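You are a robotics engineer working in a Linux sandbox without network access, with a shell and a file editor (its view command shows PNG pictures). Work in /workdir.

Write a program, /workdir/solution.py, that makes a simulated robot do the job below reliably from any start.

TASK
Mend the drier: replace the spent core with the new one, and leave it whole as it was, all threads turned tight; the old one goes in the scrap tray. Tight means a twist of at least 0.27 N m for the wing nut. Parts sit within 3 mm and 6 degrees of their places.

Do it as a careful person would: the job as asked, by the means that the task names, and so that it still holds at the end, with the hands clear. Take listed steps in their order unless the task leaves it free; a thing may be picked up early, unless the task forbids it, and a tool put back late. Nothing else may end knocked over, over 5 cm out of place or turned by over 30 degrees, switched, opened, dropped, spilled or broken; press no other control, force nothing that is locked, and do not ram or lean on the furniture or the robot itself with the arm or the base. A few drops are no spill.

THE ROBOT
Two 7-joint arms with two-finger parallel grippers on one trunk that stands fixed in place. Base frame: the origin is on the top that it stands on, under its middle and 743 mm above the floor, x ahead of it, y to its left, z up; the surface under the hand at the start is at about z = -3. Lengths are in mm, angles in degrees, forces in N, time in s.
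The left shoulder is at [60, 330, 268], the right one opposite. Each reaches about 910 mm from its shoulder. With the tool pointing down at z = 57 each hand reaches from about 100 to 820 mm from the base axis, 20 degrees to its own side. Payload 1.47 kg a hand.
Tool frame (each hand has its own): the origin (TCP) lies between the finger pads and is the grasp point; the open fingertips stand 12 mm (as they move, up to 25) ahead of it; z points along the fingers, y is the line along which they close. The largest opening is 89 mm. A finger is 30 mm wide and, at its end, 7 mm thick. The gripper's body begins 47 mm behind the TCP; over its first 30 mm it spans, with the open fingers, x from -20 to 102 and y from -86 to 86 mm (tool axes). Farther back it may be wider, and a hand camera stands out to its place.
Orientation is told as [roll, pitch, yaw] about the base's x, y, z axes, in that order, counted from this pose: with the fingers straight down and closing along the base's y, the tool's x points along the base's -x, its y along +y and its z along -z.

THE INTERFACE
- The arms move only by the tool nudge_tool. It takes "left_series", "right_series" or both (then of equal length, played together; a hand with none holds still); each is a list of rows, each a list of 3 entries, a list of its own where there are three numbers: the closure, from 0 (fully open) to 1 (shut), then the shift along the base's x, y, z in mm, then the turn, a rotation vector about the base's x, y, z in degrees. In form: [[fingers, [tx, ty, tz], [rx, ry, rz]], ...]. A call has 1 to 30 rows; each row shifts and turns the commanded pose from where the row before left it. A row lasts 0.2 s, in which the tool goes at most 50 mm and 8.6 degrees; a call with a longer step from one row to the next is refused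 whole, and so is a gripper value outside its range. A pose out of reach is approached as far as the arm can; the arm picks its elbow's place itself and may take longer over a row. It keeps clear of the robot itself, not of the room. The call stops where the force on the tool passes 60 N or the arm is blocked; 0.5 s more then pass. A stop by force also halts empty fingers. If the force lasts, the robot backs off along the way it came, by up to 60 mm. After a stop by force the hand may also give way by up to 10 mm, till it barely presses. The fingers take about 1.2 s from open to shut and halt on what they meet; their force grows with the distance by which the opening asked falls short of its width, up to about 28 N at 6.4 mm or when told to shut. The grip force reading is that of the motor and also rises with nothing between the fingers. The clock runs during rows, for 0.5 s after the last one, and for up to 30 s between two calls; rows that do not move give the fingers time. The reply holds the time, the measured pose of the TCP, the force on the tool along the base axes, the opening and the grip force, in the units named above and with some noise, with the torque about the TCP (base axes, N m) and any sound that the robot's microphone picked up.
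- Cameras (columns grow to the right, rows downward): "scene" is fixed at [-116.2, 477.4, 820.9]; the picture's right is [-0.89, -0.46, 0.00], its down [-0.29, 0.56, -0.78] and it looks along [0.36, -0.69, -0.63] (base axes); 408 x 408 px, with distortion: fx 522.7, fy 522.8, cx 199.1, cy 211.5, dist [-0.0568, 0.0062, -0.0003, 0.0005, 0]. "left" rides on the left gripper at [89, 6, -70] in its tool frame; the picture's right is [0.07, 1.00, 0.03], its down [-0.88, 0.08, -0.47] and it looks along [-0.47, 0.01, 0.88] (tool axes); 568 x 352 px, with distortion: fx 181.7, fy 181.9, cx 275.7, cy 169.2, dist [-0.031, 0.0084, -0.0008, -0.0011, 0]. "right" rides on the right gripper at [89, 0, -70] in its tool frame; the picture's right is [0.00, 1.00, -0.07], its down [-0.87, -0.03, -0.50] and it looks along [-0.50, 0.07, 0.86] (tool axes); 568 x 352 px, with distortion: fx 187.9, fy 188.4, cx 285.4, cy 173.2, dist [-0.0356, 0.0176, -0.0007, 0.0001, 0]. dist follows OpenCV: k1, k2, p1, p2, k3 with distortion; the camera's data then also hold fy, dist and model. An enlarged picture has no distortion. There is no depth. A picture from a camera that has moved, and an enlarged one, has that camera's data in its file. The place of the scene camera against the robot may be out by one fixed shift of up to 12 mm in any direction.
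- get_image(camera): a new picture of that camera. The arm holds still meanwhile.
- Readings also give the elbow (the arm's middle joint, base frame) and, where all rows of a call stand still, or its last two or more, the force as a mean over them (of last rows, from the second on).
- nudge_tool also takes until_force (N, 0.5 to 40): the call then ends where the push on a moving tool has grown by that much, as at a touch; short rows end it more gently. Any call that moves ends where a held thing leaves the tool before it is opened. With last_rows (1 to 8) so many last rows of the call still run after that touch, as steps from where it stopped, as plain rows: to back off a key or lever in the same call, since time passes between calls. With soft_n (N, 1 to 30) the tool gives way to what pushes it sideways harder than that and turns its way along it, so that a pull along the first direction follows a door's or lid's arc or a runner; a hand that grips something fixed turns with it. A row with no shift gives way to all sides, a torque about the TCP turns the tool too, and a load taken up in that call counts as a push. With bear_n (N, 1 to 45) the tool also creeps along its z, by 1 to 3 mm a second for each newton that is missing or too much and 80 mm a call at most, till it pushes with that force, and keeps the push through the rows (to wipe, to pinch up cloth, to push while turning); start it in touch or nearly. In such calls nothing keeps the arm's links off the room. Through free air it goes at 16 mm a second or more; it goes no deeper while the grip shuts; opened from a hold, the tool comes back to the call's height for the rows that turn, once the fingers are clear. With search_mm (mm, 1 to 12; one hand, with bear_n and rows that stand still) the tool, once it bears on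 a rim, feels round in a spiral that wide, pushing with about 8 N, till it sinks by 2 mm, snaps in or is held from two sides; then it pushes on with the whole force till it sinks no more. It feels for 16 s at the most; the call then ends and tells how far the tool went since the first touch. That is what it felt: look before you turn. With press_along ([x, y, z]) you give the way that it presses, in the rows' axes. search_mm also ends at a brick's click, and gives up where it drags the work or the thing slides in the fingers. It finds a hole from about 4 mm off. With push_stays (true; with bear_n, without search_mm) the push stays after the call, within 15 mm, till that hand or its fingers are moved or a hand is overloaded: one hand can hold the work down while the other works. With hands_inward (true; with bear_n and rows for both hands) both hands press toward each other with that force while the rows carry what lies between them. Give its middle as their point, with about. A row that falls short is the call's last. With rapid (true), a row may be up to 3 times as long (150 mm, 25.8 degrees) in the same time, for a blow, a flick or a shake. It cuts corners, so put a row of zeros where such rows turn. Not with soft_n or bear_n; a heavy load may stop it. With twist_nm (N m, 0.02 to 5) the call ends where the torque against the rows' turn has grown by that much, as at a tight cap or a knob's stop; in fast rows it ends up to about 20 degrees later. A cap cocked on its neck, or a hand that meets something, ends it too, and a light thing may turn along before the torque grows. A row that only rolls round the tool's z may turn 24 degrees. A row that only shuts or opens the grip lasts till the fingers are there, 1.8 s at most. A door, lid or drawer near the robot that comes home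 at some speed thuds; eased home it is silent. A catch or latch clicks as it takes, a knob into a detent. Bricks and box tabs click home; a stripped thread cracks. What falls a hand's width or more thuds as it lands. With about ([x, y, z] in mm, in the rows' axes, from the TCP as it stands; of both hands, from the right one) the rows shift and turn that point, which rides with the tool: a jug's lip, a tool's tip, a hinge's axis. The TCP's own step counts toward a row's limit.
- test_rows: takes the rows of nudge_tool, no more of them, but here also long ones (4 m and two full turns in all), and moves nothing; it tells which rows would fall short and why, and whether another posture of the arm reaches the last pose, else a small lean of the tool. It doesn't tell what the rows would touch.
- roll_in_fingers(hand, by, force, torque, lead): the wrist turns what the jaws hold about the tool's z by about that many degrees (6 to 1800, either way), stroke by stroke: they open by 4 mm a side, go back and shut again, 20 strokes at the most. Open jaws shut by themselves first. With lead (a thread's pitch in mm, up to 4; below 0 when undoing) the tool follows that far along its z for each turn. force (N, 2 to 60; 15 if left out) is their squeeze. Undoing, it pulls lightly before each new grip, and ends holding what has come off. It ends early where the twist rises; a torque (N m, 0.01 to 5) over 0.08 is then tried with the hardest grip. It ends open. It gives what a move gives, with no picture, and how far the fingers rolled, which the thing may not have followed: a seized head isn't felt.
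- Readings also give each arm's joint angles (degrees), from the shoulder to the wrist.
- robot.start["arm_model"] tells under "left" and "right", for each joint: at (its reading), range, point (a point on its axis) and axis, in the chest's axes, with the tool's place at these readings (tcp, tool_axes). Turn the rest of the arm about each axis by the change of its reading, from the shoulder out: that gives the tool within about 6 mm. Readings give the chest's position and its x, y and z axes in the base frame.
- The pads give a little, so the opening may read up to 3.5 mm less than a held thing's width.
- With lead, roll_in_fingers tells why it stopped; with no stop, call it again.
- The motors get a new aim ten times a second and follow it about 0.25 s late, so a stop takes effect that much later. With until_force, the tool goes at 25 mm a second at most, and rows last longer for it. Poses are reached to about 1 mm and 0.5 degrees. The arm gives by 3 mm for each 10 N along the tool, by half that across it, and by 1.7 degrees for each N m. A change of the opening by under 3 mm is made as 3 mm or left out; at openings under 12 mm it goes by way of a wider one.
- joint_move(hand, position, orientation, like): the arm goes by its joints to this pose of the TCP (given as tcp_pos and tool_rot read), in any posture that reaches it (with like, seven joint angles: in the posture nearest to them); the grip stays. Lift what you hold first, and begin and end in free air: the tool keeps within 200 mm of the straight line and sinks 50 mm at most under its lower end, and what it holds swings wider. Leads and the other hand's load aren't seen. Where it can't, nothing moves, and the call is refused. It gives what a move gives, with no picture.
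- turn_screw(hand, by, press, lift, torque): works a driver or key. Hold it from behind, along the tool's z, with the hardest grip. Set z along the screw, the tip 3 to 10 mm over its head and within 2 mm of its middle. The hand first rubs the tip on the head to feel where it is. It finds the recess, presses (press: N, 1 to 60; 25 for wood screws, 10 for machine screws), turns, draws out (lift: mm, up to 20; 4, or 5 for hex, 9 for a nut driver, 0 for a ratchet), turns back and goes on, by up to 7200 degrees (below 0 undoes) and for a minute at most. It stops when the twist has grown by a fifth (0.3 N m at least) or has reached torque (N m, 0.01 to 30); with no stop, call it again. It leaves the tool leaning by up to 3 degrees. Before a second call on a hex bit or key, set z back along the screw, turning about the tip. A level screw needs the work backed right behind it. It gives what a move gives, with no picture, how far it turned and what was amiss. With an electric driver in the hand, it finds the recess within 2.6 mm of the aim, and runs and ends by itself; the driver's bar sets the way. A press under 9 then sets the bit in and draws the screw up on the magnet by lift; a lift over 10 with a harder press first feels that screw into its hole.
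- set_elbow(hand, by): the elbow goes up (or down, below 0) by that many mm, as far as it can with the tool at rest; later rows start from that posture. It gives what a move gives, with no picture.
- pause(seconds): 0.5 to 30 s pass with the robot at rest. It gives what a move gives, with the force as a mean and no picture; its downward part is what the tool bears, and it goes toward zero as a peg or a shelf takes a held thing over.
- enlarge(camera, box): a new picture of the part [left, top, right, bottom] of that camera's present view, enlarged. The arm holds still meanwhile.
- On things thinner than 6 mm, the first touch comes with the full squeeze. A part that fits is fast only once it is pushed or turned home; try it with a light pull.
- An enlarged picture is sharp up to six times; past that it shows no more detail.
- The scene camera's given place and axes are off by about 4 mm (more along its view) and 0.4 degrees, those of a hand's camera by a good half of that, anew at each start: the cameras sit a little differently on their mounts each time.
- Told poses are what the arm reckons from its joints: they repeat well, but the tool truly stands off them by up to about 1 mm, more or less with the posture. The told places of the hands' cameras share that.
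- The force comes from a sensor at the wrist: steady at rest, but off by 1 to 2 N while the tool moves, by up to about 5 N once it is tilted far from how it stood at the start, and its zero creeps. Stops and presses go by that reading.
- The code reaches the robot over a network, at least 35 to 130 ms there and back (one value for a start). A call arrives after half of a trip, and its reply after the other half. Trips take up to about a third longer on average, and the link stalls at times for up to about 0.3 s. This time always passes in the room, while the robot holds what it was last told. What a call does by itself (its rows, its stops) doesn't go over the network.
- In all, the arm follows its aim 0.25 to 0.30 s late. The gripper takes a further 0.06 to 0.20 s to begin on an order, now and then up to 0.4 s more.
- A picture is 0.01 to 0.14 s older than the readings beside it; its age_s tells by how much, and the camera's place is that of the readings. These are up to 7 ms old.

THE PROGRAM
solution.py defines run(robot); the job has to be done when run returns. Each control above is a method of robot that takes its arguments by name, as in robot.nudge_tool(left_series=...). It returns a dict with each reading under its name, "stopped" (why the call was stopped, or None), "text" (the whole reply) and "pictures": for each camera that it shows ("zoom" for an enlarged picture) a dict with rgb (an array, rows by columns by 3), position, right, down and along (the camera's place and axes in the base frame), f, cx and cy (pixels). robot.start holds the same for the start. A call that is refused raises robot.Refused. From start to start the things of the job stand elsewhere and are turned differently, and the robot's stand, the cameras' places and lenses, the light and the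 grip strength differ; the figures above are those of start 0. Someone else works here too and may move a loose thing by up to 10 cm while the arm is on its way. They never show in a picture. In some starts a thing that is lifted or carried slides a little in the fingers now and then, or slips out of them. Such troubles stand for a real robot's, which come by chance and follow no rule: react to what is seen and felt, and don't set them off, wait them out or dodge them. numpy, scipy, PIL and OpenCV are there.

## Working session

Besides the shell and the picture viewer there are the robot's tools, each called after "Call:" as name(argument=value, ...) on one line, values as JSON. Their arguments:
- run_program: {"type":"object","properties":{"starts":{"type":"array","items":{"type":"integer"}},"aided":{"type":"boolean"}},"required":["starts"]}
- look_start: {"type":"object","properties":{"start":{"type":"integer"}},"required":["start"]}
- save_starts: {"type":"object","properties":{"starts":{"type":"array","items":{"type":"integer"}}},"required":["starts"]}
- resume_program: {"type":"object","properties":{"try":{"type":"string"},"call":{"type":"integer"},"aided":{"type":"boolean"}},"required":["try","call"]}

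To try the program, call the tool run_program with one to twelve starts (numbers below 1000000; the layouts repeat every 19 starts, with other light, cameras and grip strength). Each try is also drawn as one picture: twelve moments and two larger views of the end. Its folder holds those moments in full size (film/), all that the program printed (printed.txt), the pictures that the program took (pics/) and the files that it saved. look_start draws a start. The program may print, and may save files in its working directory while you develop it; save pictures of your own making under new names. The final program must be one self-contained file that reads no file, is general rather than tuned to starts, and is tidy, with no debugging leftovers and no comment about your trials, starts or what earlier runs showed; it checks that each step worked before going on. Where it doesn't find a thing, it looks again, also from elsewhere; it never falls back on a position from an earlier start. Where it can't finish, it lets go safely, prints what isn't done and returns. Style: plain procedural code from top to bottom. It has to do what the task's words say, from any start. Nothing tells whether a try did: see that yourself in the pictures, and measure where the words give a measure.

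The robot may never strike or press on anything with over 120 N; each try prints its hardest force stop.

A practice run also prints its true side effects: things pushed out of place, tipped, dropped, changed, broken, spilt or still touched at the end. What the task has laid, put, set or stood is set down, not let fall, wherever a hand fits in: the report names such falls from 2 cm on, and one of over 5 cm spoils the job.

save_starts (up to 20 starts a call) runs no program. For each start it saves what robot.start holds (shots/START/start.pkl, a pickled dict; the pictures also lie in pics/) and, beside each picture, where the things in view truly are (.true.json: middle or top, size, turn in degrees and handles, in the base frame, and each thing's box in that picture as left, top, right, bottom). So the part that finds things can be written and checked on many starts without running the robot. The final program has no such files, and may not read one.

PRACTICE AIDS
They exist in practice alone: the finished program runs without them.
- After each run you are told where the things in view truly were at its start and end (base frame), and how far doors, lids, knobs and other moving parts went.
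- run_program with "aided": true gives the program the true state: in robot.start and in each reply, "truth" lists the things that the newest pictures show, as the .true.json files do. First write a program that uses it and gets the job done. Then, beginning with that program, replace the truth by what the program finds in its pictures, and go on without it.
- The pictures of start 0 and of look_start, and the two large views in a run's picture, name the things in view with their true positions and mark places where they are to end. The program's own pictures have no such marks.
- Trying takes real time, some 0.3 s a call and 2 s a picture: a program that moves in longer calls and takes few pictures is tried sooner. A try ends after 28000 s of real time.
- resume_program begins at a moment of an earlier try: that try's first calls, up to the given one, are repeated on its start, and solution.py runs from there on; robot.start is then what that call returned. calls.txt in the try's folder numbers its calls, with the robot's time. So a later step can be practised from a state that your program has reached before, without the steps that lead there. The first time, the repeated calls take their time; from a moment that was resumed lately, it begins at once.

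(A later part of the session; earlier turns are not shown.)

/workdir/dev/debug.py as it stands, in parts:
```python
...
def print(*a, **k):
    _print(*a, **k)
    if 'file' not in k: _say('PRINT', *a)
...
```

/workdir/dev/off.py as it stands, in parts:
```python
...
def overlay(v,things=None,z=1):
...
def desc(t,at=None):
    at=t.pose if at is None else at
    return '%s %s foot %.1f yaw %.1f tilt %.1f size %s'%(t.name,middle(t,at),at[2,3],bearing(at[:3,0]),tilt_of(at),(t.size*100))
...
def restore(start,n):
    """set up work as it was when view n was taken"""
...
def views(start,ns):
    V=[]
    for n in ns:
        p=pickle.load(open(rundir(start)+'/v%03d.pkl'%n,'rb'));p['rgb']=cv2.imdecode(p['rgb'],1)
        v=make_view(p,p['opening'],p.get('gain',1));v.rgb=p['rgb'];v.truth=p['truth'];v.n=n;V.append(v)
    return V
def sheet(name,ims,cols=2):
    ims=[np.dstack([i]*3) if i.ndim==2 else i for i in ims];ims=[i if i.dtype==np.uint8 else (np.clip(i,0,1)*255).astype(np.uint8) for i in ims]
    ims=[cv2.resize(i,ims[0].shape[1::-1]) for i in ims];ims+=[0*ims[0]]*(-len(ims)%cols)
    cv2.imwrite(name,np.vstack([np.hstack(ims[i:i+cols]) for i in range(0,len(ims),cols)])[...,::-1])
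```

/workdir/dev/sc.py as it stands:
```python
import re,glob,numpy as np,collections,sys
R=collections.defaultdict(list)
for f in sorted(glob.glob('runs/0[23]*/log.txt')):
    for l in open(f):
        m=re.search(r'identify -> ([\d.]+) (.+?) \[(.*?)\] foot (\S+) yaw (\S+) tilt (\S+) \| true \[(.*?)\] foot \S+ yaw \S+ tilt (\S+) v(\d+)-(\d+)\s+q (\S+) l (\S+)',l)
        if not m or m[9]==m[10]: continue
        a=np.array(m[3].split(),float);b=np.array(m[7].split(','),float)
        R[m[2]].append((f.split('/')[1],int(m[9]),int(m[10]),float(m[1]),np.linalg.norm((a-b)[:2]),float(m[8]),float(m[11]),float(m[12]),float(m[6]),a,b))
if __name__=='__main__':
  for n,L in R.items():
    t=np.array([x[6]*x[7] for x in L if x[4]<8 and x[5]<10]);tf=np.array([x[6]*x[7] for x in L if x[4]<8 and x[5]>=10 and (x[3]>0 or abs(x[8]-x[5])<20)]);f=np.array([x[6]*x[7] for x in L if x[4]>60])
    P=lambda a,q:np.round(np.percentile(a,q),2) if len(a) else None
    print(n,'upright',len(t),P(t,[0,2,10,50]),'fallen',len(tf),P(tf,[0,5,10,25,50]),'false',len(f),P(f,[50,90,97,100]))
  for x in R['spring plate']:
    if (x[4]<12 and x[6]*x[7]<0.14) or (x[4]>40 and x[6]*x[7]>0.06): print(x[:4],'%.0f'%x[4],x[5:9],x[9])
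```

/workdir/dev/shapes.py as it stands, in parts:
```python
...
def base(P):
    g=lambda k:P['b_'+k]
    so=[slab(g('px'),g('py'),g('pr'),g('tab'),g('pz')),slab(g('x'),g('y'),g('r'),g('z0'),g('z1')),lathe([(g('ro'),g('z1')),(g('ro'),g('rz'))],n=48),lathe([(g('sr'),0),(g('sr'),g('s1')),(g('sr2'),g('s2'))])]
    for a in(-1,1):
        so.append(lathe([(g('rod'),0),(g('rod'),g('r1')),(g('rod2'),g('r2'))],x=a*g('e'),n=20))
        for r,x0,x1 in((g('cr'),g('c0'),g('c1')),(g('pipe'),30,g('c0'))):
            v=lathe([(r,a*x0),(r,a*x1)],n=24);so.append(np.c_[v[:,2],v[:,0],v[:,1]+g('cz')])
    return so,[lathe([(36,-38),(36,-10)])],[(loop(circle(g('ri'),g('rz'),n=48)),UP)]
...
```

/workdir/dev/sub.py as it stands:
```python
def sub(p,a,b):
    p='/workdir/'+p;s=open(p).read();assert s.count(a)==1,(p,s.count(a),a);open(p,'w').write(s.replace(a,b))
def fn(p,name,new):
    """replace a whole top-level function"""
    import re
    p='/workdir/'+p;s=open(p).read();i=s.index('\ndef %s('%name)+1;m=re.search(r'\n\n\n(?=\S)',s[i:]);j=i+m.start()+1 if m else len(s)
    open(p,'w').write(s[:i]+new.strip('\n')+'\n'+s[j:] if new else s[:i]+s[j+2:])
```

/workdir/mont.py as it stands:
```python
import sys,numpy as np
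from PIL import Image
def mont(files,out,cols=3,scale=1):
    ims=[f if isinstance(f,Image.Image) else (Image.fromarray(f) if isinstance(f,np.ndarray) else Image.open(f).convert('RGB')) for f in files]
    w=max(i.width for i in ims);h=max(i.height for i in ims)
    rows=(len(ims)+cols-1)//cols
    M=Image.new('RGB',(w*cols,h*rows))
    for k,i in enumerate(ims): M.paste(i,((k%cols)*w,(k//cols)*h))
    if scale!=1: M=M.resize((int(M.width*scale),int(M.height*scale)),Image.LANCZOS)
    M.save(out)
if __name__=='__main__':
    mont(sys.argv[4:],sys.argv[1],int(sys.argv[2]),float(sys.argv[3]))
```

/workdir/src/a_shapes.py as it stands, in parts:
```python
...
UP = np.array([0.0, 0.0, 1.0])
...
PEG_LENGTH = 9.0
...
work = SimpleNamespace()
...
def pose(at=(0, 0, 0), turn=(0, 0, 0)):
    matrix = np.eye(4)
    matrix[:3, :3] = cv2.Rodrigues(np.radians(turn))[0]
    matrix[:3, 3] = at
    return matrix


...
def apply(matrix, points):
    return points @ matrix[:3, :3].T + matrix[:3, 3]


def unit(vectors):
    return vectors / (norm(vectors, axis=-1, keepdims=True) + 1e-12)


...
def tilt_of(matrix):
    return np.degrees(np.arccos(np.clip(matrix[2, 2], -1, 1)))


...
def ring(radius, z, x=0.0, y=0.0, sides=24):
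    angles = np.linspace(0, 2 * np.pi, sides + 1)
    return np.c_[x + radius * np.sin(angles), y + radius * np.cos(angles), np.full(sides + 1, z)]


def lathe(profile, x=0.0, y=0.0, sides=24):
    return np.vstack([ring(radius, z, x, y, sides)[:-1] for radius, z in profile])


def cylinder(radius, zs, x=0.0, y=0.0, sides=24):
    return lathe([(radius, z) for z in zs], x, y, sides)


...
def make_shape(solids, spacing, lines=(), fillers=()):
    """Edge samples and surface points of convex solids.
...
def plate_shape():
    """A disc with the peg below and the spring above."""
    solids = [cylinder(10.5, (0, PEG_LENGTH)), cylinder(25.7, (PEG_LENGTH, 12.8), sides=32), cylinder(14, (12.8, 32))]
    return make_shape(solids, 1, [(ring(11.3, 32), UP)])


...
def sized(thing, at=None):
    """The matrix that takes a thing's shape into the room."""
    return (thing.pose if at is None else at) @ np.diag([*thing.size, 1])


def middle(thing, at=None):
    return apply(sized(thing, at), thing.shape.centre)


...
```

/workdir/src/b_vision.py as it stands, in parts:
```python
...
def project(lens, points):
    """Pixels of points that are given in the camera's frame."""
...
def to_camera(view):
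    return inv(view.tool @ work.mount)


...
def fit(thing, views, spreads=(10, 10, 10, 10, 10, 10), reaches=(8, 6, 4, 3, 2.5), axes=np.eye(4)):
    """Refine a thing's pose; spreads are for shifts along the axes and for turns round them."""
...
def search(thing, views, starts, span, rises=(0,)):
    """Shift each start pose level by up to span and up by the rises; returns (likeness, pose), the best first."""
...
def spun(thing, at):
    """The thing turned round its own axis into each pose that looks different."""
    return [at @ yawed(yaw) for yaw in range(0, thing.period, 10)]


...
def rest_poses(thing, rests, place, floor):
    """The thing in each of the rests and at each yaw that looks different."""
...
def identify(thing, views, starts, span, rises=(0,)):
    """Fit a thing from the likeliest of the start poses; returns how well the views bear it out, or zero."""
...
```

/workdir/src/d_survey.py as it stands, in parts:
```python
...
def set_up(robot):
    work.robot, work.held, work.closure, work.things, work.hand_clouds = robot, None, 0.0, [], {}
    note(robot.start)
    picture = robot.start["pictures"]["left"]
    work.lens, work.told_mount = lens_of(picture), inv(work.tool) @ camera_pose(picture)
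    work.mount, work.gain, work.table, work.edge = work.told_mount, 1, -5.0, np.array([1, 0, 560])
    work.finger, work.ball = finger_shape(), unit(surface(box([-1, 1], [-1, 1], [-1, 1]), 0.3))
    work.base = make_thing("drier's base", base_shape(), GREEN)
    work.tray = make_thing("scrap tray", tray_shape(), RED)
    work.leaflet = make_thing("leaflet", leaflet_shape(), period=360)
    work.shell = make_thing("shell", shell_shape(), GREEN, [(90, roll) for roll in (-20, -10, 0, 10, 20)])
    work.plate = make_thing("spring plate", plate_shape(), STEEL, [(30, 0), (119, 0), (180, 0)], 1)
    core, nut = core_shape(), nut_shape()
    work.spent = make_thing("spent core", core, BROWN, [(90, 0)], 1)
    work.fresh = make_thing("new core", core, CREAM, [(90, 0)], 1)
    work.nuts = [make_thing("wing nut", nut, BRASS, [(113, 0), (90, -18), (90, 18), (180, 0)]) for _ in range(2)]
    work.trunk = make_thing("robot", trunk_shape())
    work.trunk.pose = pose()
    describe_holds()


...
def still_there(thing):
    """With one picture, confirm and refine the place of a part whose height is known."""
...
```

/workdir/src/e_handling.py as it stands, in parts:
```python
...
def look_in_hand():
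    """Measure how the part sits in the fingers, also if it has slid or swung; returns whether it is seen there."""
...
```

```bash
cd /workdir && cat > dev/pl1.py <<'E'
exec(open('dev/off.py').read())
__name__='x';exec(open('dev/sc.py').read())
T={};F={}
for x in R['spring plate']:
    k=(x[0],x[1],x[2])
    if x[4]<12 and x[5]>=10: T.setdefault(k,x)
    elif x[4]>60: 
        if k not in F or x[6]*x[7]>F[k][6]*F[k][7]: F[k]=x
T=[x for i,(k,x) in enumerate(T.items()) if k[0]!='020_start4' or i%4==0]
F=list(F.values())
def load(x):
    restore(x[0],x[2]);V=views(x[0],[x[1],x[2]]);p=work.plate
    for t in work.things: t.in_doubt=t.pose is None
    p.in_doubt=True
    return V,p
if len(sys.argv)>1 and sys.argv[1]=='show':
    ims=[]
    for x in T[::max(1,len(T)//6)][:6]:
        V,p=load(x);p.pose=pose(x[10])
        s=identify(p,V,rest_poses(p,p.rests,x[10],work.table),12,(-3,0,3));print(x[:3],s,desc(p))
        if not s: continue
        for v in V:
            im=overlay(v,[p],2);c=(project(v.lens,apply(to_camera(v),middle(p)))*2).astype(int)
            ims.append(cv2.getRectSubPix(im,(380,380),(float(c[0]),float(c[1]))))
    sheet('/tmp/a.png',ims,4);print(len(T),len(F))
E
python3 dev/pl1.py show
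```

```text
('020_start4', 111, 112) 0.1380013830294744 spring plate [176.5 -80.    9.9] foot 17.2 yaw -85.9 tilt 118.2 size [96.6 96.6 96.6]
('020_start4', 329, 330) 0.11860145374489997 spring plate [130.6 -36.3  11.1] foot 18.1 yaw -135.5 tilt 116.9 size [96.6 96.6 96.6]
('022_start11', 72, 73) 0.10774195517006623 spring plate [385.9  -4.9  10.1] foot 16.7 yaw -116.9 tilt 118.0 size [88.4 88.4 88.4]
('022_start11', 116, 117) 0.144667333523768 spring plate [385.9  -4.7  10. ] foot 16.7 yaw 110.5 tilt 118.1 size [88.4 88.4 88.4]
('022_start11', 158, 159) 0.10569129147794049 spring plate [475.1 219.4   7.7] foot 14.2 yaw -27.7 tilt 117.4 size [88.4 88.4 88.4]
('035_start12', 131, 132) 0.11620003740240176 spring plate [ 73.1 -57.1  14.7] foot 21.8 yaw -88.2 tilt 118.6 size [92.2 92.2 92.2]
31 122
```

View /tmp/a.png

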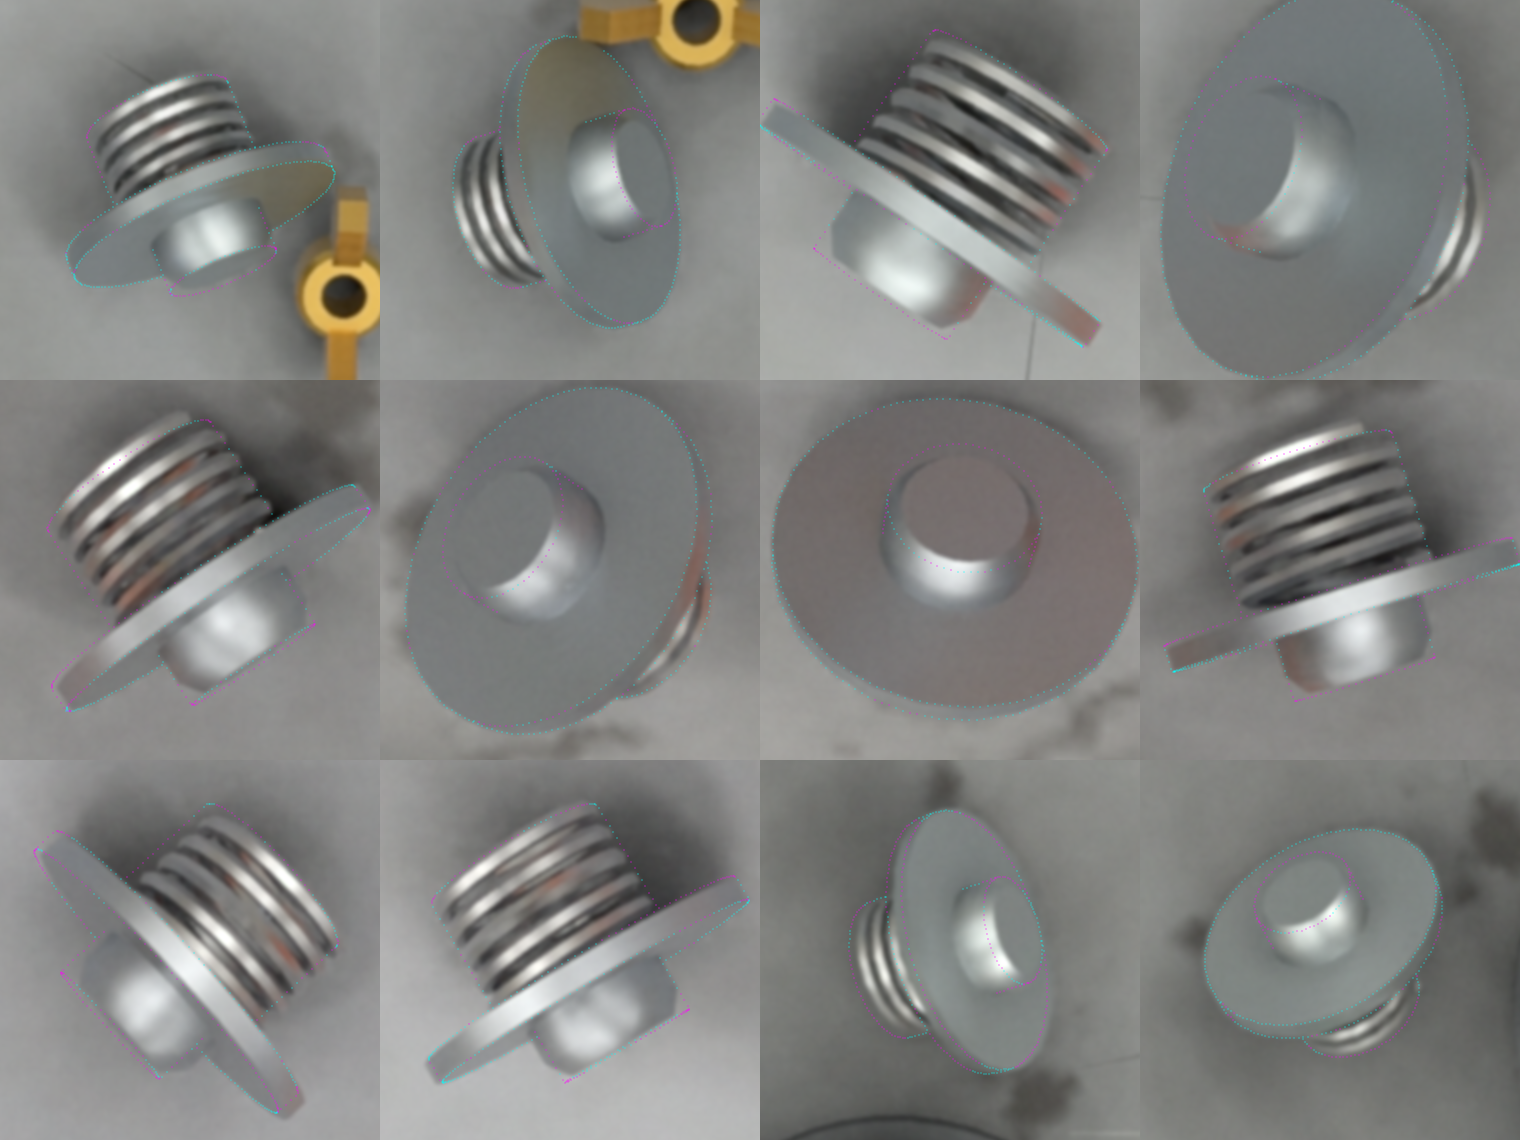

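```bash
cd /workdir && cat > dev/pl2.py <<'E'
exec(open('dev/pl1.py').read())
import copy
D=[]
for x in T:
    V,p=load(x);p.pose=pose(x[10])
    SURE=0.03
    s=identify(p,V,rest_poses(p,p.rests,x[10],work.table),12,(-3,0,3))
    if s and norm(middle(p)[:2]-x[10][:2])<6 and abs(tilt_of(p.pose)-x[5])<8: D.append((x,p.pose))
    print(x[:3],round(s,2),desc(p),x[5])
pickle.dump(D,open('/tmp/plD.pkl','wb'))
E
python3 dev/pl2.py | cut -c1-130
```

```text
('020_start4', 111, 112) 0.14 spring plate [176.5 -80.    9.9] foot 17.2 yaw -85.9 tilt 118.2 size [96.6 96.6 96.6] 118.0
('020_start4', 135, 136) 0.14 spring plate [130.6 -35.6  10.3] foot 17.5 yaw -158.1 tilt 117.6 size [96.6 96.6 96.6] 118.0
('020_start4', 165, 166) 0.13 spring plate [130.6 -36.3  11.2] foot 18.4 yaw -157.1 tilt 117.8 size [96.6 96.6 96.6] 118.0
('020_start4', 193, 194) 0.09 spring plate [131.1 -35.6  11.1] foot 18.0 yaw -135.0 tilt 116.5 size [96.6 96.6 96.6] 118.0
('020_start4', 273, 274) 0.11 spring plate [130.1 -34.9  11.4] foot 18.6 yaw -137.4 tilt 117.7 size [96.6 96.6 96.6] 118.0
('020_start4', 329, 330) 0.12 spring plate [130.6 -36.3  11.1] foot 18.1 yaw -135.5 tilt 116.9 size [96.6 96.6 96.6] 118.0
('020_start4', 417, 418) 0.11 spring plate [130.4 -36.6  11.5] foot 18.7 yaw -135.0 tilt 117.7 size [96.6 96.6 96.6] 118.0
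('020_start4', 473, 474) 0.12 spring plate [130.9 -34.8  11.5] foot 18.5 yaw -133.6 tilt 117.1 size [96.6 96.6 96.6] 118.0
('022_start11', 61, 62) 0.39 spring plate [ 62.4 -79.2   5.8] foot 19.9 yaw -4.8 tilt 175.8 size [88.4 88.4 88.4] 180.0
('022_start11', 64, 66) 0.29 spring plate [ 62.  -79.1   8.1] foot 22.3 yaw 2.4 tilt 179.5 size [88.4 88.4 88.4] 180.0
('022_start11', 72, 73) 0.11 spring plate [385.9  -4.9  10.1] foot 16.7 yaw -116.9 tilt 118.0 size [88.4 88.4 88.4] 118.0
('022_start11', 78, 79) 0.08 spring plate [380.3  -3.8  10.6] foot 17.7 yaw -137.3 tilt 119.7 size [88.4 88.4 88.4] 118.0
('022_start11', 92, 93) 0.09 spring plate [379.8  -3.4  10.1] foot 17.0 yaw -138.8 tilt 119.2 size [88.4 88.4 88.4] 118.0
('022_start11', 104, 105) 0.14 spring plate [385.   -4.3  10.1] foot 16.8 yaw 107.0 tilt 118.3 size [88.4 88.4 88.4] 118.0
('022_start11', 110, 111) 0.1 spring plate [383.6  -5.    8.9] foot 15.5 yaw 107.7 tilt 117.6 size [88.4 88.4 88.4] 118.0
('022_start11', 116, 117) 0.15 spring plate [385.9  -4.7  10. ] foot 16.7 yaw 110.5 tilt 118.1 size [88.4 88.4 88.4] 118.0
('022_start11', 131, 132) 0.28 spring plate [389.9  -5.9   7.8] foot 22.0 yaw 1.9 tilt 179.9 size [88.4 88.4 88.4] 180.0
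('022_start11', 143, 144) 0.12 spring plate [474.9 161.7   8.9] foot 15.5 yaw -24.5 tilt 117.7 size [88.4 88.4 88.4] 118.0
('022_start11', 150, 151) 0.12 spring plate [474.7 218.3   9.6] foot 16.2 yaw -28.4 tilt 117.8 size [88.4 88.4 88.4] 118.0
('022_start11', 156, 157) 0.15 spring plate [474.7 218.5   7.7] foot 14.2 yaw -27.9 tilt 117.4 size [88.4 88.4 88.4] 118.0
('022_start11', 158, 159) 0.11 spring plate [475.1 219.4   7.7] foot 14.2 yaw -27.7 tilt 117.4 size [88.4 88.4 88.4] 118.0
('022_start20', 135, 136) 0.09 spring plate [359.8  42.3  22.8] foot 30.1 yaw -141.0 tilt 118.3 size [96.6 96.6 96.6] 118.0
('035_start11', 61, 62) 0.42 spring plate [ 83.5 -60.8   6.9] foot 21.1 yaw -4.0 tilt 177.5 size [88.5 88.5 88.5] 180.0
('035_start11', 64, 65) 0.28 spring plate [ 83.3 -60.6   7.5] foot 21.6 yaw 0.1 tilt 179.2 size [88.5 88.5 88.5] 180.0
('035_start11', 72, 73) 0.14 spring plate [455.5 282.8  10.1] foot 16.9 yaw 40.0 tilt 118.9 size [88.5 88.5 88.5] 118.0
('035_start12', 131, 132) 0.12 spring plate [ 73.1 -57.1  14.7] foot 21.8 yaw -88.2 tilt 118.6 size [92.2 92.2 92.2] 118.0
('035_start12', 133, 134) 0.18 spring plate [ 73.2 -57.9  16.5] foot 23.5 yaw -99.4 tilt 118.3 size [92.2 92.2 92.2] 118.0
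('035_start12', 140, 141) 0.14 spring plate [ 218.5 -145.8   15.6] foot 22.7 yaw -154.1 tilt 118.6 size [92.2 92.2 92.2] 118.0
('035_start4', 127, 128) 0.08 spring plate [  46.8 -109.9   11.6] foot 18.9 yaw -133.7 tilt 118.4 size [96.7 96.7 96.7] 118.0
('035_start4', 135, 136) 0.1 spring plate [  46.8 -110.    10.4] foot 17.7 yaw -136.6 tilt 118.3 size [96.7 96.7 96.7] 118.0
('035_start4', 137, 138) 0.07 spring plate [  46.6 -109.5   11.6] foot 19.3 yaw -134.6 tilt 119.6 size [96.7 96.7 96.7] 118.0
```

```bash
cd /workdir && cat > dev/pl3.py <<'E'
exec(open('dev/pl1.py').read())
D=pickle.load(open('/tmp/plD.pkl','rb'))
D=[d for d in D if d[0][5]==118][::2]
S=[]
for x,at in D:
    V,p=load(x);S.append([x,at,V,work.mount,work.told_mount,p.size])
for t in work.things: t.pose=None
def shape(P):
    re,rp,ch,z0,zb,rd,rs,zt=P
    solids=[lathe([(re,z0),(rp,z0+ch),(rp,zb)]),cylinder(rd,(zb,12.8),sides=32),cylinder(rs,(12.8,zt))]
    return make_shape(solids,1,[(ring(11.3,zt),UP)])
def score(P,keep=False):
    p=work.plate;p.shape=shape(P);r=[]
    for s in S:
        x,p.pose,V,work.mount,work.told_mount,p.size=s
        r.append(fit(p,V,reaches=(4,3,2.5)))
        if keep: s[1]=p.pose
    return np.mean(r)
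P=np.array([8.6,10.8,3.5,0.3,9.2,25.7,14,32]);best=score(P,True);print(best)
for step in (0.4,0.2):
  for i in range(8):
    for sg in (1,-1):
        ok=False
        while True:
            Q=P.copy();Q[i]+=sg*step;s=score(Q)
            if s<=best+1e-3: break
            P,ok=Q,True;best=score(P,True)
        if ok: break
  print(list(P.round(2)),best,flush=True)
E
time python3 dev/pl3.py | cut -c1-230
```

```text
0.6916696945683797
[np.float64(8.6), np.float64(11.2), np.float64(4.3), np.float64(0.7), np.float64(9.6), np.float64(25.7), np.float64(13.2), np.float64(32.0)] 0.7394887012841221
[np.float64(8.6), np.float64(11.2), np.float64(4.1), np.float64(0.9), np.float64(9.6), np.float64(25.7), np.float64(13.4), np.float64(32.0)] 0.7481383419665595
real	0m20.374s
user	0m20.476s
sys	0m0.168s
```

```bash
cd /workdir && cat > dev/pl4.py <<'E'
exec(open('dev/pl1.py').read())
D=pickle.load(open('/tmp/plD.pkl','rb'))
def shape(coils,root,rs=13.6):
    solids=[lathe([(8.6,0.9),(11.2,5),(11.2,9.6)]),cylinder(25.7,(9.6,12.8),sides=32),cylinder(rs,(12.8,32))]
    lines=[(ring(11.3,32),UP)]+[(ring(rs+0.2,z),ring(1,0)) for z in coils]+[(ring(11.4,9.6),-UP)]*root
    return make_shape(solids,1,lines)
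shapes={'old':plate_shape(),'new':shape((),0),'root':shape((),1),'c2':shape((19,26),0),'c4':shape((16.5,20.5,24.5,28.5),0),'c4r':shape((16.5,20.5,24.5,28.5),1),'c3':shape((17,22,27),0)}
U={}
for x in R['spring plate']:
    if x[4]<5 and x[5]<3 and x[3]>0: U.setdefault((x[0],x[1],x[2]),x)
U=list(U.values())[::12]
Fs=[x for x in F if x[6]*x[7]>0.055]
mode=sys.argv[1]
res=[]
for x in {'T':[d[0] for d in D],'U':U,'F':Fs}[mode]:
    V,p=load(x);r=[]
    SURE=0.001
    for n,sh in shapes.items():
        p.shape=sh;p.pose=pose(x[9]-16*UP);p.rests=[(0,0),(27,0),(118,0),(180,0)]
        st=[pose(x[9]-middle(p,a))@a for a in rest_poses(p,p.rests,x[9],0)]
        r.append(identify(p,V,st,8,(-4,0,4)))
    res.append(r);print(x[:3],x[9],'%.0f'%tilt_of(p.pose),(np.array(r)*100).round().astype(int),flush=True)
print(list(shapes));print(np.percentile(res,[0,10,50,90,100],axis=0)*100)
E
(python3 dev/pl4.py T > /tmp/T.txt; python3 dev/pl4.py U > /tmp/U.txt) & python3 dev/pl4.py F > /tmp/F.txt; wait; tail -6 /tmp/T.txt /tmp/U.txt 2>/dev/null || (tail -n 6 /tmp/T.txt; tail -n 6 /tmp/U.txt); cat /tmp/F.txt
```

```text
['old', 'new', 'root', 'c2', 'c4', 'c4r', 'c3']
[[ 7.5  8.3  8.5  9.   6.9  9.5  9.7]
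 [ 9.  11.6 12.8 14.2 12.3 13.1 12.7]
 [12.5 16.8 16.3 17.  17.5 17.1 16.7]
 [27.9 37.5 35.5 37.5 37.5 35.5 37.5]
 [42.2 49.9 47.3 49.9 49.9 47.3 49.9]]
['old', 'new', 'root', 'c2', 'c4', 'c4r', 'c3']
[[24.5 25.2 25.2 23.7 22.8 22.8 22.9]
 [28.  26.9 26.9 25.5 24.8 24.8 25.1]
 [30.6 30.  30.  28.2 26.4 26.4 27.2]
 [33.1 31.8 31.8 31.  28.8 28.8 29.7]
 [39.4 37.9 37.9 34.5 33.  33.  34.6]]
('020_start12', 88, 89) [ 462.  -148.    14.4] 122 [1 1 1 1 1 1 1]
('020_start12', 90, 91) [ 452.  -182.    14.4] 119 [1 1 1 1 1 1 1]
('020_start12', 96, 97) [ 476.  -120.    14.4] 112 [3 2 2 2 2 2 2]
('020_start12', 98, 99) [ 473.6 -218.6   19.1] 0 [0 0 0 0 0 0 0]
('020_start12', 100, 101) [ 426.  -272.    14.4] 115 [1 1 1 1 1 1 1]
('020_start12', 109, 110) [ 475.2 -214.5   19.6] 0 [0 0 0 0 0 0 0]
('020_start12', 111, 112) [ 472.  -128.    14.4] 121 [1 1 1 1 1 1 1]
('020_start12', 116, 117) [ 475.2 -214.5   19.6] 0 [0 0 0 0 0 0 0]
('020_start12', 122, 123) [445.3  15.8  76.2] 4 [10 10 10 12 11 11 10]
('020_start12', 124, 125) [444.8  15.2  68.8] 0 [0 0 0 0 0 0 0]
('020_start12', 159, 160) [492.7 114.9  71.6] 177 [19 17 17 17 17 17 17]
('020_start12', 161, 162) [492.5 113.3  70.3] 179 [14 14 12 14 14 12 14]
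('020_start14', 111, 112) [  76. -260.   15.] 117 [0 0 0 0 0 0 0]
('020_start14', 113, 114) [  52. -246.   15.] 117 [1 1 1 1 1 1 1]
('020_start14', 121, 122) [ 52. 250.  15.] 118 [1 5 8 1 1 1 3]
('020_start14', 125, 126) [ 108. -268.   15.] 124 [1 1 1 1 1 1 1]
('020_start14', 135, 136) [  79.1 -284.5   15.9] 0 [0 0 0 0 0 0 0]
('020_start14', 141, 142) [ 54. 248.  15.] 118 [3 6 6 3 3 3 4]
('020_start14', 143, 144) [ 84. 246.  15.] 120 [4 7 7 5 2 5 4]
('020_start14', 151, 152) [114. 284.  15.] 116 [2 2 2 1 0 0 1]
('020_start4', 63, 64) [ 470.  -192.    10.2] 118 [1 1 2 1 1 1 1]
('020_start4', 73, 74) [ 132.  -322.    10.2] 120 [1 1 1 1 1 1 1]
('020_start4', 77, 78) [ 476.  -182.    10.2] 120 [1 2 2 1 1 2 1]
('020_start4', 83, 84) [ 472.  -186.    10.2] 118 [4 4 8 3 2 2 3]
('020_start4', 85, 86) [ 484.  -292.    10.2] 0 [0 0 0 0 0 0 0]
('020_start4', 93, 94) [452.2  45.3  72.3] 0 [ 0  0  0 11  0  0  0]
('020_start4', 95, 96) [450.2  45.3  67.2] 0 [0 0 0 0 0 0 0]
('020_start4', 149, 150) [  67.4 -278.    15.2] 0 [0 0 0 0 0 0 0]
('022_start20', 127, 128) [167.4 -75.6 128.9] 0 [11 11 11 11 10 10 10]
('022_start20', 129, 130) [167.4 -75.6 128.9] 178 [6 7 7 6 6 5 6]
('022_start20', 141, 142) [167.3 -75.3 129.3] 4 [ 9  9  9 11  9  9  8]
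('022_start20', 143, 144) [164.9 -76.  128.5] 30 [5 0 0 5 4 4 3]
('022_start20', 155, 156) [167.3 -75.3 129.3] 2 [10  9  9 10 10 10  9]
('022_start20', 157, 158) [166.4 -75.2 126.1] 1 [7 8 8 7 6 6 7]
('022_start20', 163, 164) [ 328.  -316.    18.3] 119 [1 1 1 1 1 1 1]
('022_start20', 169, 170) [ 84.  244.   18.3] 116 [4 3 3 3 1 3 2]
('022_start20', 185, 186) [167.3 -75.3 129.3] 1 [12 11 11 10  9  9  8]
('022_start20', 187, 188) [166.5 -75.2 126.6] 1 [8 8 8 7 6 6 7]
('035_start12', 61, 62) [ 480.  -106.    15.9] 118 [1 1 1 1 1 1 1]
('035_start12', 65, 66) [ 454.  -186.    15.9] 119 [1 2 2 2 2 2 2]
('035_start12', 67, 68) [ 434.  -244.    15.9] 120 [1 1 1 1 1 1 1]
('035_start12', 79, 80) [443.9  13.3  77.9] 0 [11 11 11 10 10 10 10]
('035_start12', 81, 82) [445.2  13.2  81. ] 1 [9 8 8 7 6 6 8]
('035_start12', 91, 92) [444.   14.8  77.3] 3 [ 0 11 11  0  5  5  7]
('035_start12', 103, 104) [444.7  15.1  71.3] 0 [0 0 0 0 0 0 0]
('035_start12', 105, 106) [444.5  14.5  69. ] 0 [0 0 0 0 0 0 0]
('035_start4', 67, 68) [452.3  45.7  79.2] 0 [10 12 12 11 10 10  9]
('035_start4', 69, 70) [451.4  45.9  78.2] 1 [ 8 10 10  6  7  7  7]
('035_start4', 80, 81) [452.8  43.9  71. ] 3 [0 5 5 5 5 5 6]
('035_start4', 121, 122) [ 446.  -354.    10.5] 118 [2 4 3 5 2 2 2]
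('035_start4', 123, 124) [ 490.6 -193.3   35.7] 118 [3 5 3 3 1 1 3]
('035_start4', 125, 126) [ 154.  -318.    10.5] 117 [1 2 2 1 1 1 1]
('035_start4', 149, 150) [ 478.  -176.    10.5] 118 [3 4 3 3 1 4 3]
('035_start4', 161, 162) [448.  184.   10.5] 121 [1 3 2 2 0 2 1]
('035_start4', 163, 164) [276.2  46.1  21.9] 119 [2 1 2 2 1 1 1]
['old', 'new', 'root', 'c2', 'c4', 'c4r', 'c3']
[[ 0.   0.   0.   0.   0.   0.   0. ]
 [ 0.   0.   0.   0.   0.   0.   0. ]
 [ 1.3  1.9  2.   1.6  1.3  1.5  1.5]
 [10.4 10.6 10.6 10.5  9.8  9.8  9.3]
 [19.1 17.2 17.  17.2 17.2 17.  17.2]]
```

```bash
cd /workdir && cp -r src old/src_v8 && cat > /tmp/e.py <<'E'
exec(open('dev/sub.py').read())
fn('src/a_shapes.py','plate_shape','''def plate_shape():
    """A disc with the peg below and the spring above."""
    solids = [lathe([(8.6, 0.9), (11.2, 5), (11.2, 9.6)]), cylinder(25.7, (9.6, 12.8), sides=32),
              cylinder(13.6, (12.8, 32))]
    coils = [(ring(13.8, z), ring(1, 0)) for z in (19, 26)]
    return make_shape(solids, 1, [(ring(11.3, 32), UP)] + coils)
''')
E
python3 /tmp/e.py; grep -n -A8 "def plate_shape" src/a_shapes.py; cat > dev/pl5.py <<'E'
exec(open('dev/off.py').read())
import re
old=make_shape([cylinder(10.5, (0, PEG_LENGTH)), cylinder(25.7, (PEG_LENGTH, 12.8), sides=32), cylinder(14, (12.8, 32))], 1, [(ring(11.3, 32), UP)]);new=plate_shape()
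mode=sys.argv[1];res=[]
for f in sorted(glob.glob('runs/02[1345]*/log.txt')):
    run=f.split('/')[1];seen=set()
    for l in open(f):
        m=re.search(mode+r' -> (\S+) spring plate \[(.*?)\] foot (\S+) yaw (\S+) tilt (\S+) .*?v(\d+)-(\d+)',l)
        if not m or m[6] in seen or float(m[5])>5 or m[1] in('0.0','False'): continue
        seen.add(m[6]);r=[]
        for sh in old,new:
            restore(run,int(m[7]));V=views(run,sorted({int(m[6]),int(m[7])}));p=work.plate;p.shape=sh
            if mode=='identify': s=identify(p,V,spun(p,p.pose),10,(-4,0,4))
            else:
                view_of=lambda *a:V[0]
                s=look_in_hand() if mode=='look_in_hand' else still_there(p)
                a=p.pose;s=s*fit(p,V,(.01,)*6,(2.5,));p.pose=a
            r+=[s,*middle(p),tilt_of(p.pose)]
        res.append(r)
res=np.array(res);print(mode,len(res));print('score',np.percentile(res[:,[0,5]],[0,2,10,50],axis=0).T*100);d=res[:,6:]-res[:,1:5];print('diff mean',d.mean(0)*10,'sd',d.std(0)*10,'max',abs(d).max(0)*10,'(0.1 mm)','tilt',res[:,[4,9]].mean(0))
E
(python3 dev/pl5.py look_in_hand; python3 dev/pl5.py still_there) > /tmp/1.txt 2>&1 & python3 dev/pl5.py identify; wait; cat /tmp/1.txt
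```

```text
221:def plate_shape():
222-    """A disc with the peg below and the spring above."""
223-    solids = [lathe([(8.6, 0.9), (11.2, 5), (11.2, 9.6)]), cylinder(25.7, (9.6, 12.8), sides=32),
224-              cylinder(13.6, (12.8, 32))]
225-    coils = [(ring(13.8, z), ring(1, 0)) for z in (19, 26)]
226-    return make_shape(solids, 1, [(ring(11.3, 32), UP)] + coils)
227-
228-
229-def base_shape():
identify 137
score [[15.5 24.8 27.5 30.3]
 [13.3 19.8 24.3 27.3]]
diff mean [ 0.2 -0.1  4.7  3. ] sd [1.2 1.2 1.9 4.7] max [ 6.7  6.  11.6 32.4] (0.1 mm) tilt [0.6 0.9]
look_in_hand 72
score [[30.7 31.7 36.3 51.6]
 [28.6 34.1 37.  52.6]]
diff mean [ 0.8 -1.5  7.4 -0.7] sd [2.1 5.  8.1 2.3] max [ 5.5 12.3 49.6  6.2] (0.1 mm) tilt [0.4 0.4]
still_there 72
score [[60.5 65.7 71.2 76.9]
 [53.3 60.5 65.7 72.1]]
diff mean [ 0.4 -0.   4.3  0. ] sd [1.9 0.8 0.1 0. ] max [14.7  3.1  4.5  0. ] (0.1 mm) tilt [0.6 0.6]
```

```bash
cd /workdir && diff -r src old/src_v8; cat > /tmp/e.py <<'E'
import re
s=open('dev/pl5.py').read()
s=s.replace(";new=plate_shape()","""
def shape(coils,rs,zb=9.6):
    solids=[lathe([(8.6,0.9),(11.2,5),(11.2,zb)]),cylinder(25.7,(zb,12.8),sides=32),cylinder(rs,(12.8,32))]
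    return make_shape(solids,1,[(ring(11.3,32),UP)]+[(ring(rs+0.2,z),ring(1,0)) for z in coils])
new=eval(sys.argv[2])""").replace("print(mode,len(res))","print(mode,sys.argv[2],len(res))")
open('dev/pl5.py','w').write(s)
s=open('dev/pl4.py').read()
s=re.sub(r"shapes=\{.*\n","shapes={'old':plate_shape(),'n14':shape((),0,14),'r14':shape((),1,14),'c14':shape((19,26),0,14),'c1':shape((22,),0,14),'n138':shape((),0,13.8)}\n",s)
open('dev/pl4.py','w').write(s)
E
python3 /tmp/e.py; (for m in look_in_hand still_there identify; do python3 dev/pl5.py $m "shape((),14)"; done) > /tmp/1.txt 2>&1 & python3 dev/pl4.py T | tail -n 6; wait; cat /tmp/1.txt
```

```text
diff -r src/a_shapes.py old/src_v8/a_shapes.py
223,226c223,224
<     solids = [lathe([(8.6, 0.9), (11.2, 5), (11.2, 9.6)]), cylinder(25.7, (9.6, 12.8), sides=32),
<               cylinder(13.6, (12.8, 32))]
<     coils = [(ring(13.8, z), ring(1, 0)) for z in (19, 26)]
<     return make_shape(solids, 1, [(ring(11.3, 32), UP)] + coils)
---
>     solids = [cylinder(10.5, (0, PEG_LENGTH)), cylinder(25.7, (PEG_LENGTH, 12.8), sides=32), cylinder(14, (12.8, 32))]
>     return make_shape(solids, 1, [(ring(11.3, 32), UP)])
['old', 'n14', 'r14', 'c14', 'c1', 'n138']
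[[ 9.   8.1  9.   9.7  8.4  8.3]
 [14.2 12.  12.4 11.4 12.8 11.9]
 [17.  16.2 16.  16.  16.6 16.5]
 [37.5 37.5 35.5 37.5 37.5 37.5]
 [49.9 49.9 47.3 49.9 49.9 49.9]]
look_in_hand shape((),14) 72
score [[30.7 31.7 36.3 51.6]
 [27.3 30.1 34.5 50.6]]
diff mean [ 0.7 -0.6  5.4 -0.2] sd [1.2 2.8 2.  1.5] max [4.4 6.5 9.7 4. ] (0.1 mm) tilt [0.4 0.4]
still_there shape((),14) 72
score [[60.5 65.7 71.2 76.9]
 [61.3 65.4 71.6 76. ]]
diff mean [ 0.3 -0.2  4.3 -0. ] sd [0.4 0.5 0.1 0. ] max [2.1 2.1 4.5 0. ] (0.1 mm) tilt [0.6 0.6]
identify shape((),14) 137
score [[15.5 24.8 27.5 30.3]
 [16.1 22.5 27.7 30.8]]
diff mean [ 0.  -0.1  4.   0.6] sd [0.5 0.4 1.3 2.9] max [ 2.7  2.6 11.9 16.8] (0.1 mm) tilt [0.6 0.6]
```

```bash
cd /workdir && cat > /tmp/e.py <<'E'
exec(open('dev/sub.py').read())
fn('src/a_shapes.py','plate_shape','''def plate_shape():
    """A disc with the peg below and the spring above."""
    peg = lathe([(8.6, 0.9), (11.2, 5), (11.2, 9.6)])
    solids = [peg, cylinder(25.7, (9.6, 12.8), sides=32), cylinder(14, (12.8, 32))]
    return make_shape(solids, 1, [(ring(11.3, 32), UP)])
''')
sub('src/d_survey.py','[(30, 0), (119, 0), (180, 0)]','[(27, 0), (118, 0), (180, 0)]')
E
python3 /tmp/e.py; awk '$1>=215 && $1<=445' runs/035_start5/log.txt | grep -v identify | cut -c1-220; cat > solution.py <<'E'
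def run(robot):
    s=robot.start
    print(s['left_tcp_pos'],s['left_tool_rot'],s['left_joint angles'])
    r=robot.nudge_tool(left_series=[[1,[0,0,0],[0,0,0]]]);print(r['text'][:700])
    r=robot.nudge_tool(left_series=[[1,[0,0,0.73/8],[0,0,178.1/8]]]*8);print(r['text'][:900])
E
```

```text
 226.5    . {} [317.1, -48.6, 215.0] -114.4 F [-0.1, 0.3, -0.4] Tz 0.0 w 0.0 the held thing left the tool; the comman 
 230.3  PRINT Mishap: the wing nut has slipped.
 235.2  straight [34.7, -9.9, 23.3, 123.3, 4.0, 65.9, 116.0] [56.9, -9.1, 2.4, 123.4, 0.2, 65.8, 119.2] 
 248.8  straight [44.8, -31.2, -22.3, 165.7, -16.4, 44.9, -22.6] [31.1, -29.5, -6.8, 166.1, -5.2, 43.4, -31.0] 
 260.2  straight [42.3, -17.5, 37.9, 146.5, 14.4, 48.5, 39.0] [76.1, -14.1, 4.3, 147.1, 1.5, 46.9, 49.0] 
 321.6  hunt -> True wing nut [280.7 -97.6 171.7] foot 158.9 yaw -118.1 tilt 0.1 | true [282, -98, 172] foot 159.0 yaw -118.0 tilt 0 v36-43   c187 cpu 61.2
 328.5   straddle -> (180, np.float64(1.9091003861541367)) wing nut [280.7 -97.3 171.7] foot 158.9 yaw -118.1 tilt 0.0 | true [282, -98, 172] foot 159.0 yaw -118.0 tilt 0    c192 cpu 0.2
 332.3   . {} [307.0, -85.5, 199.0] 178.7 F [1.2, 0.2, -0.7] Tz 0.0 w 0.0 the held thing left the tool; the comman 
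 333.7  PRINT Mishap: a wing nut does not come off.
 354.6  straight [51.9, -15.9, 28.7, 146.8, 10.2, 47.7, 42.5] [77.1, -14.2, 3.6, 147.1, 1.1, 47.0, 49.8] 
 380.1   straddle -> (180, np.float64(168.0075512067791)) wing nut [280.7 -97.2 172. ] foot 159.1 yaw -117.0 tilt 0.0 | true [282, -98, 172] foot 159.0 yaw -117.0 tilt 0    c233 cpu 0.2
 389.8  PRINT Mishap: the fingers have missed a wing nut.
 397.9  straight [36.0, -9.8, 22.1, 123.4, 3.9, 65.7, 56.5] [55.9, -9.0, 3.3, 123.4, 0.4, 65.6, 59.1] 
 407.1  straight [54.0, -33.7, -33.0, 165.2, -24.2, 46.6, -17.3] [34.8, -30.1, -11.5, 166.1, -8.0, 43.4, -29.6] 
 416.3  straight [56.6, -15.6, 23.9, 147.1, 8.2, 47.4, 44.0] [76.7, -14.3, 3.9, 147.3, 1.1, 47.1, 49.4] 
 438.4   straddle -> (180, np.float64(2.8562560384183655)) wing nut [280.7 -97.2 171.9] foot 159.1 yaw -117.1 tilt 0.0 | true [282, -98, 172] foot 159.0 yaw -117.0 tilt 0    c280 cpu 0.2
 441.8   . {} [280.2, -97.0, 198.6] 173.3 F [1.6, -0.9, -0.9] Tz -0.01 w 5.2 the held thing left the tool; the comman 
 443.0  PRINT Mishap: a wing nut does not come off.
```

Call:
resume_program(try="035_start5", call=192, aided=true)

```text
start 5: the program ran to its end; ended at 332 s after 2 calls; force stops 0; side effects: svc nut1 is still touched; picture: runs/036_start5/film.png
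truly, at the start (base frame, mm): new core middle [121.0, -25.0, 34.0], turned 81.0 degrees; drier shell middle [278.0, -36.0, 106.0], turned -86.0 degrees; wing nut middle [274.0, 25.0, 166.0], turned -102.0 degrees; wing nut middle [282.0, -98.0, 166.0], turned 42.0 degrees; scrap tray top [304.0, 218.0, -5.0], turned -71.0 degrees; leaflet middle [534.0, -202.0, 126.0], turned -76.0 degrees; scrap tray middle [304.0, 218.0, 9.0], turned -71.0 degrees
truly, at the end (base frame, mm): new core middle [121.0, -25.0, 34.0], turned 81.0 degrees; drier shell middle [278.0, -36.0, 106.0], turned -86.0 degrees; wing nut middle [274.0, 25.0, 166.0], turned -102.0 degrees; wing nut middle [265.0, -88.0, 166.0], turned -71.0 degrees; scrap tray top [304.0, 218.0, -5.0], turned -71.0 degrees; leaflet middle [534.0, -202.0, 126.0], turned -76.0 degrees; scrap tray middle [304.0, 218.0, 9.0], turned -71.0 degrees
[280.2, -97.6, 199.1] [-0.3, -0.1, 61.7] [52.9, 3.8, 10.1, 117.5, -1.0, 58.6, -54.8]
clock: 330.3
left_tcp_pos: [280.5, -97.5, 198.8]
left_tool_rot: [-0.3, 0.0, 61.7]
left_contact_force: [1.9, -0.9, -0.4]
left_mean force: [1.36, -0.61, -0.46]
left_ft_torque: [-0.01, 0.11, 0.01]
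left_gripper_width: 5.2
left_grasp_force: 27.0
left_joint angles: [52.9, 3.8, 10.1, 117.6, -1.0, 58.5, -54.8]
left_elbow: [94.9, 268.0, 556.9]
right_tcp_pos: [440.3, -714.2, 440.0]
right_tool_rot: [0.0, 0.0, -45.1]
right_contact_force: [0.1, -0.2, 0.0]
right_mean force: [0.06, -0.04, -0.03]
right_ft_torque: [0.02, 0.02, 0.0]
right_gripper_width: 88.8
right_grasp_force: 0.0
right_joint angles: [96.8, -41.6, -92.6, 50.4, -48.1, 117.0, -158.4]
right_elbow: [135.0, -518.9, 485.8]
left joints allow a turn 
clock: 332.2
left_tcp_pos: [280.7, -97.7, 200.4]
left_tool_rot: [-0.2, 0.0, -164.6]
left_contact_force: [0.3, 0.4, 1.8]
left_ft_torque: [0.07, 0.14, 0.01]
left_gripper_width: 9.2
left_grasp_force: 28.0
left_joint angles: [54.7, 4.0, 8.2, 117.0, -0.7, 59.3, 78.6]
left_elbow: [95.9, 266.9, 557.0]
right_tcp_pos: [440.3, -714.3, 440.0]
right_tool_rot: [0.0, 0.0, -45.1]
right_contact_force: [0.1, -0.1, 0.1]
right_ft_torque: [0.01, 0.02, -0.01]
right_gripper_width: 88.8
right_grasp_force: 0.1
right_joint angles: [96.8, -41.6, -92.7, 50.3, -48.1, 117.0, -158.4]
right_elbow: [135.0, -518.9, 485.8]
left joints allow a turn about the tool's z of: [250.0, -90.0]
chest position: [0.1, 0.2, 267.9]
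chest axes: [[1.0, 0.0, 0.0], [0.0, 1.0, 0.0], [0.0, 0.0, 1.0]]
stopped in row 7 (left hand): the held thing left the tool; the commanded pose is now the measured one
```

```bash
cd /workdir && cat > /tmp/a.py <<'E'
exec(open('dev/off.py').read())
restore('035_start14',51)
V=views('035_start14',[47,48,51])
# hand-read pixels: centre of the bolt's top face
P=[(171,261),(919-568,40),(722-568,571-352)]
A=[];b=[]
for v,p in zip(V,P):
    C=inv(sized(work.base))@v.tool@work.mount;d=unit(C[:3,:3]@np.r_[(np.array(p)-v.lens.centre)/v.lens.focal,1]);M=np.eye(3)-np.outer(d,d);A.append(M);b.append(M@C[:3,3])
x=np.linalg.lstsq(np.vstack(A),np.concatenate(b),rcond=None)[0];print(x)
sol=[]
for sx,sy in product((-1,1),(-1,1)): sol+=[cylinder(7,(-39.6,x[2]),sx*abs(x[0]),sy*abs(x[1]))]
t=SimpleNamespace(shape=make_shape(sol,0.7),size=work.base.size,pose=work.base.pose)
ims=[overlay(v,[t]) for v in V]
restore('035_start4',68);t.pose,t.size=work.base.pose,work.base.size
ims+=[overlay(v,[t]) for v in views('035_start4',[67])]
sheet('/tmp/a.png',ims,2)
E
python3 /tmp/a.py
```

```text
[ 77.9  49.2 -32.7]
```

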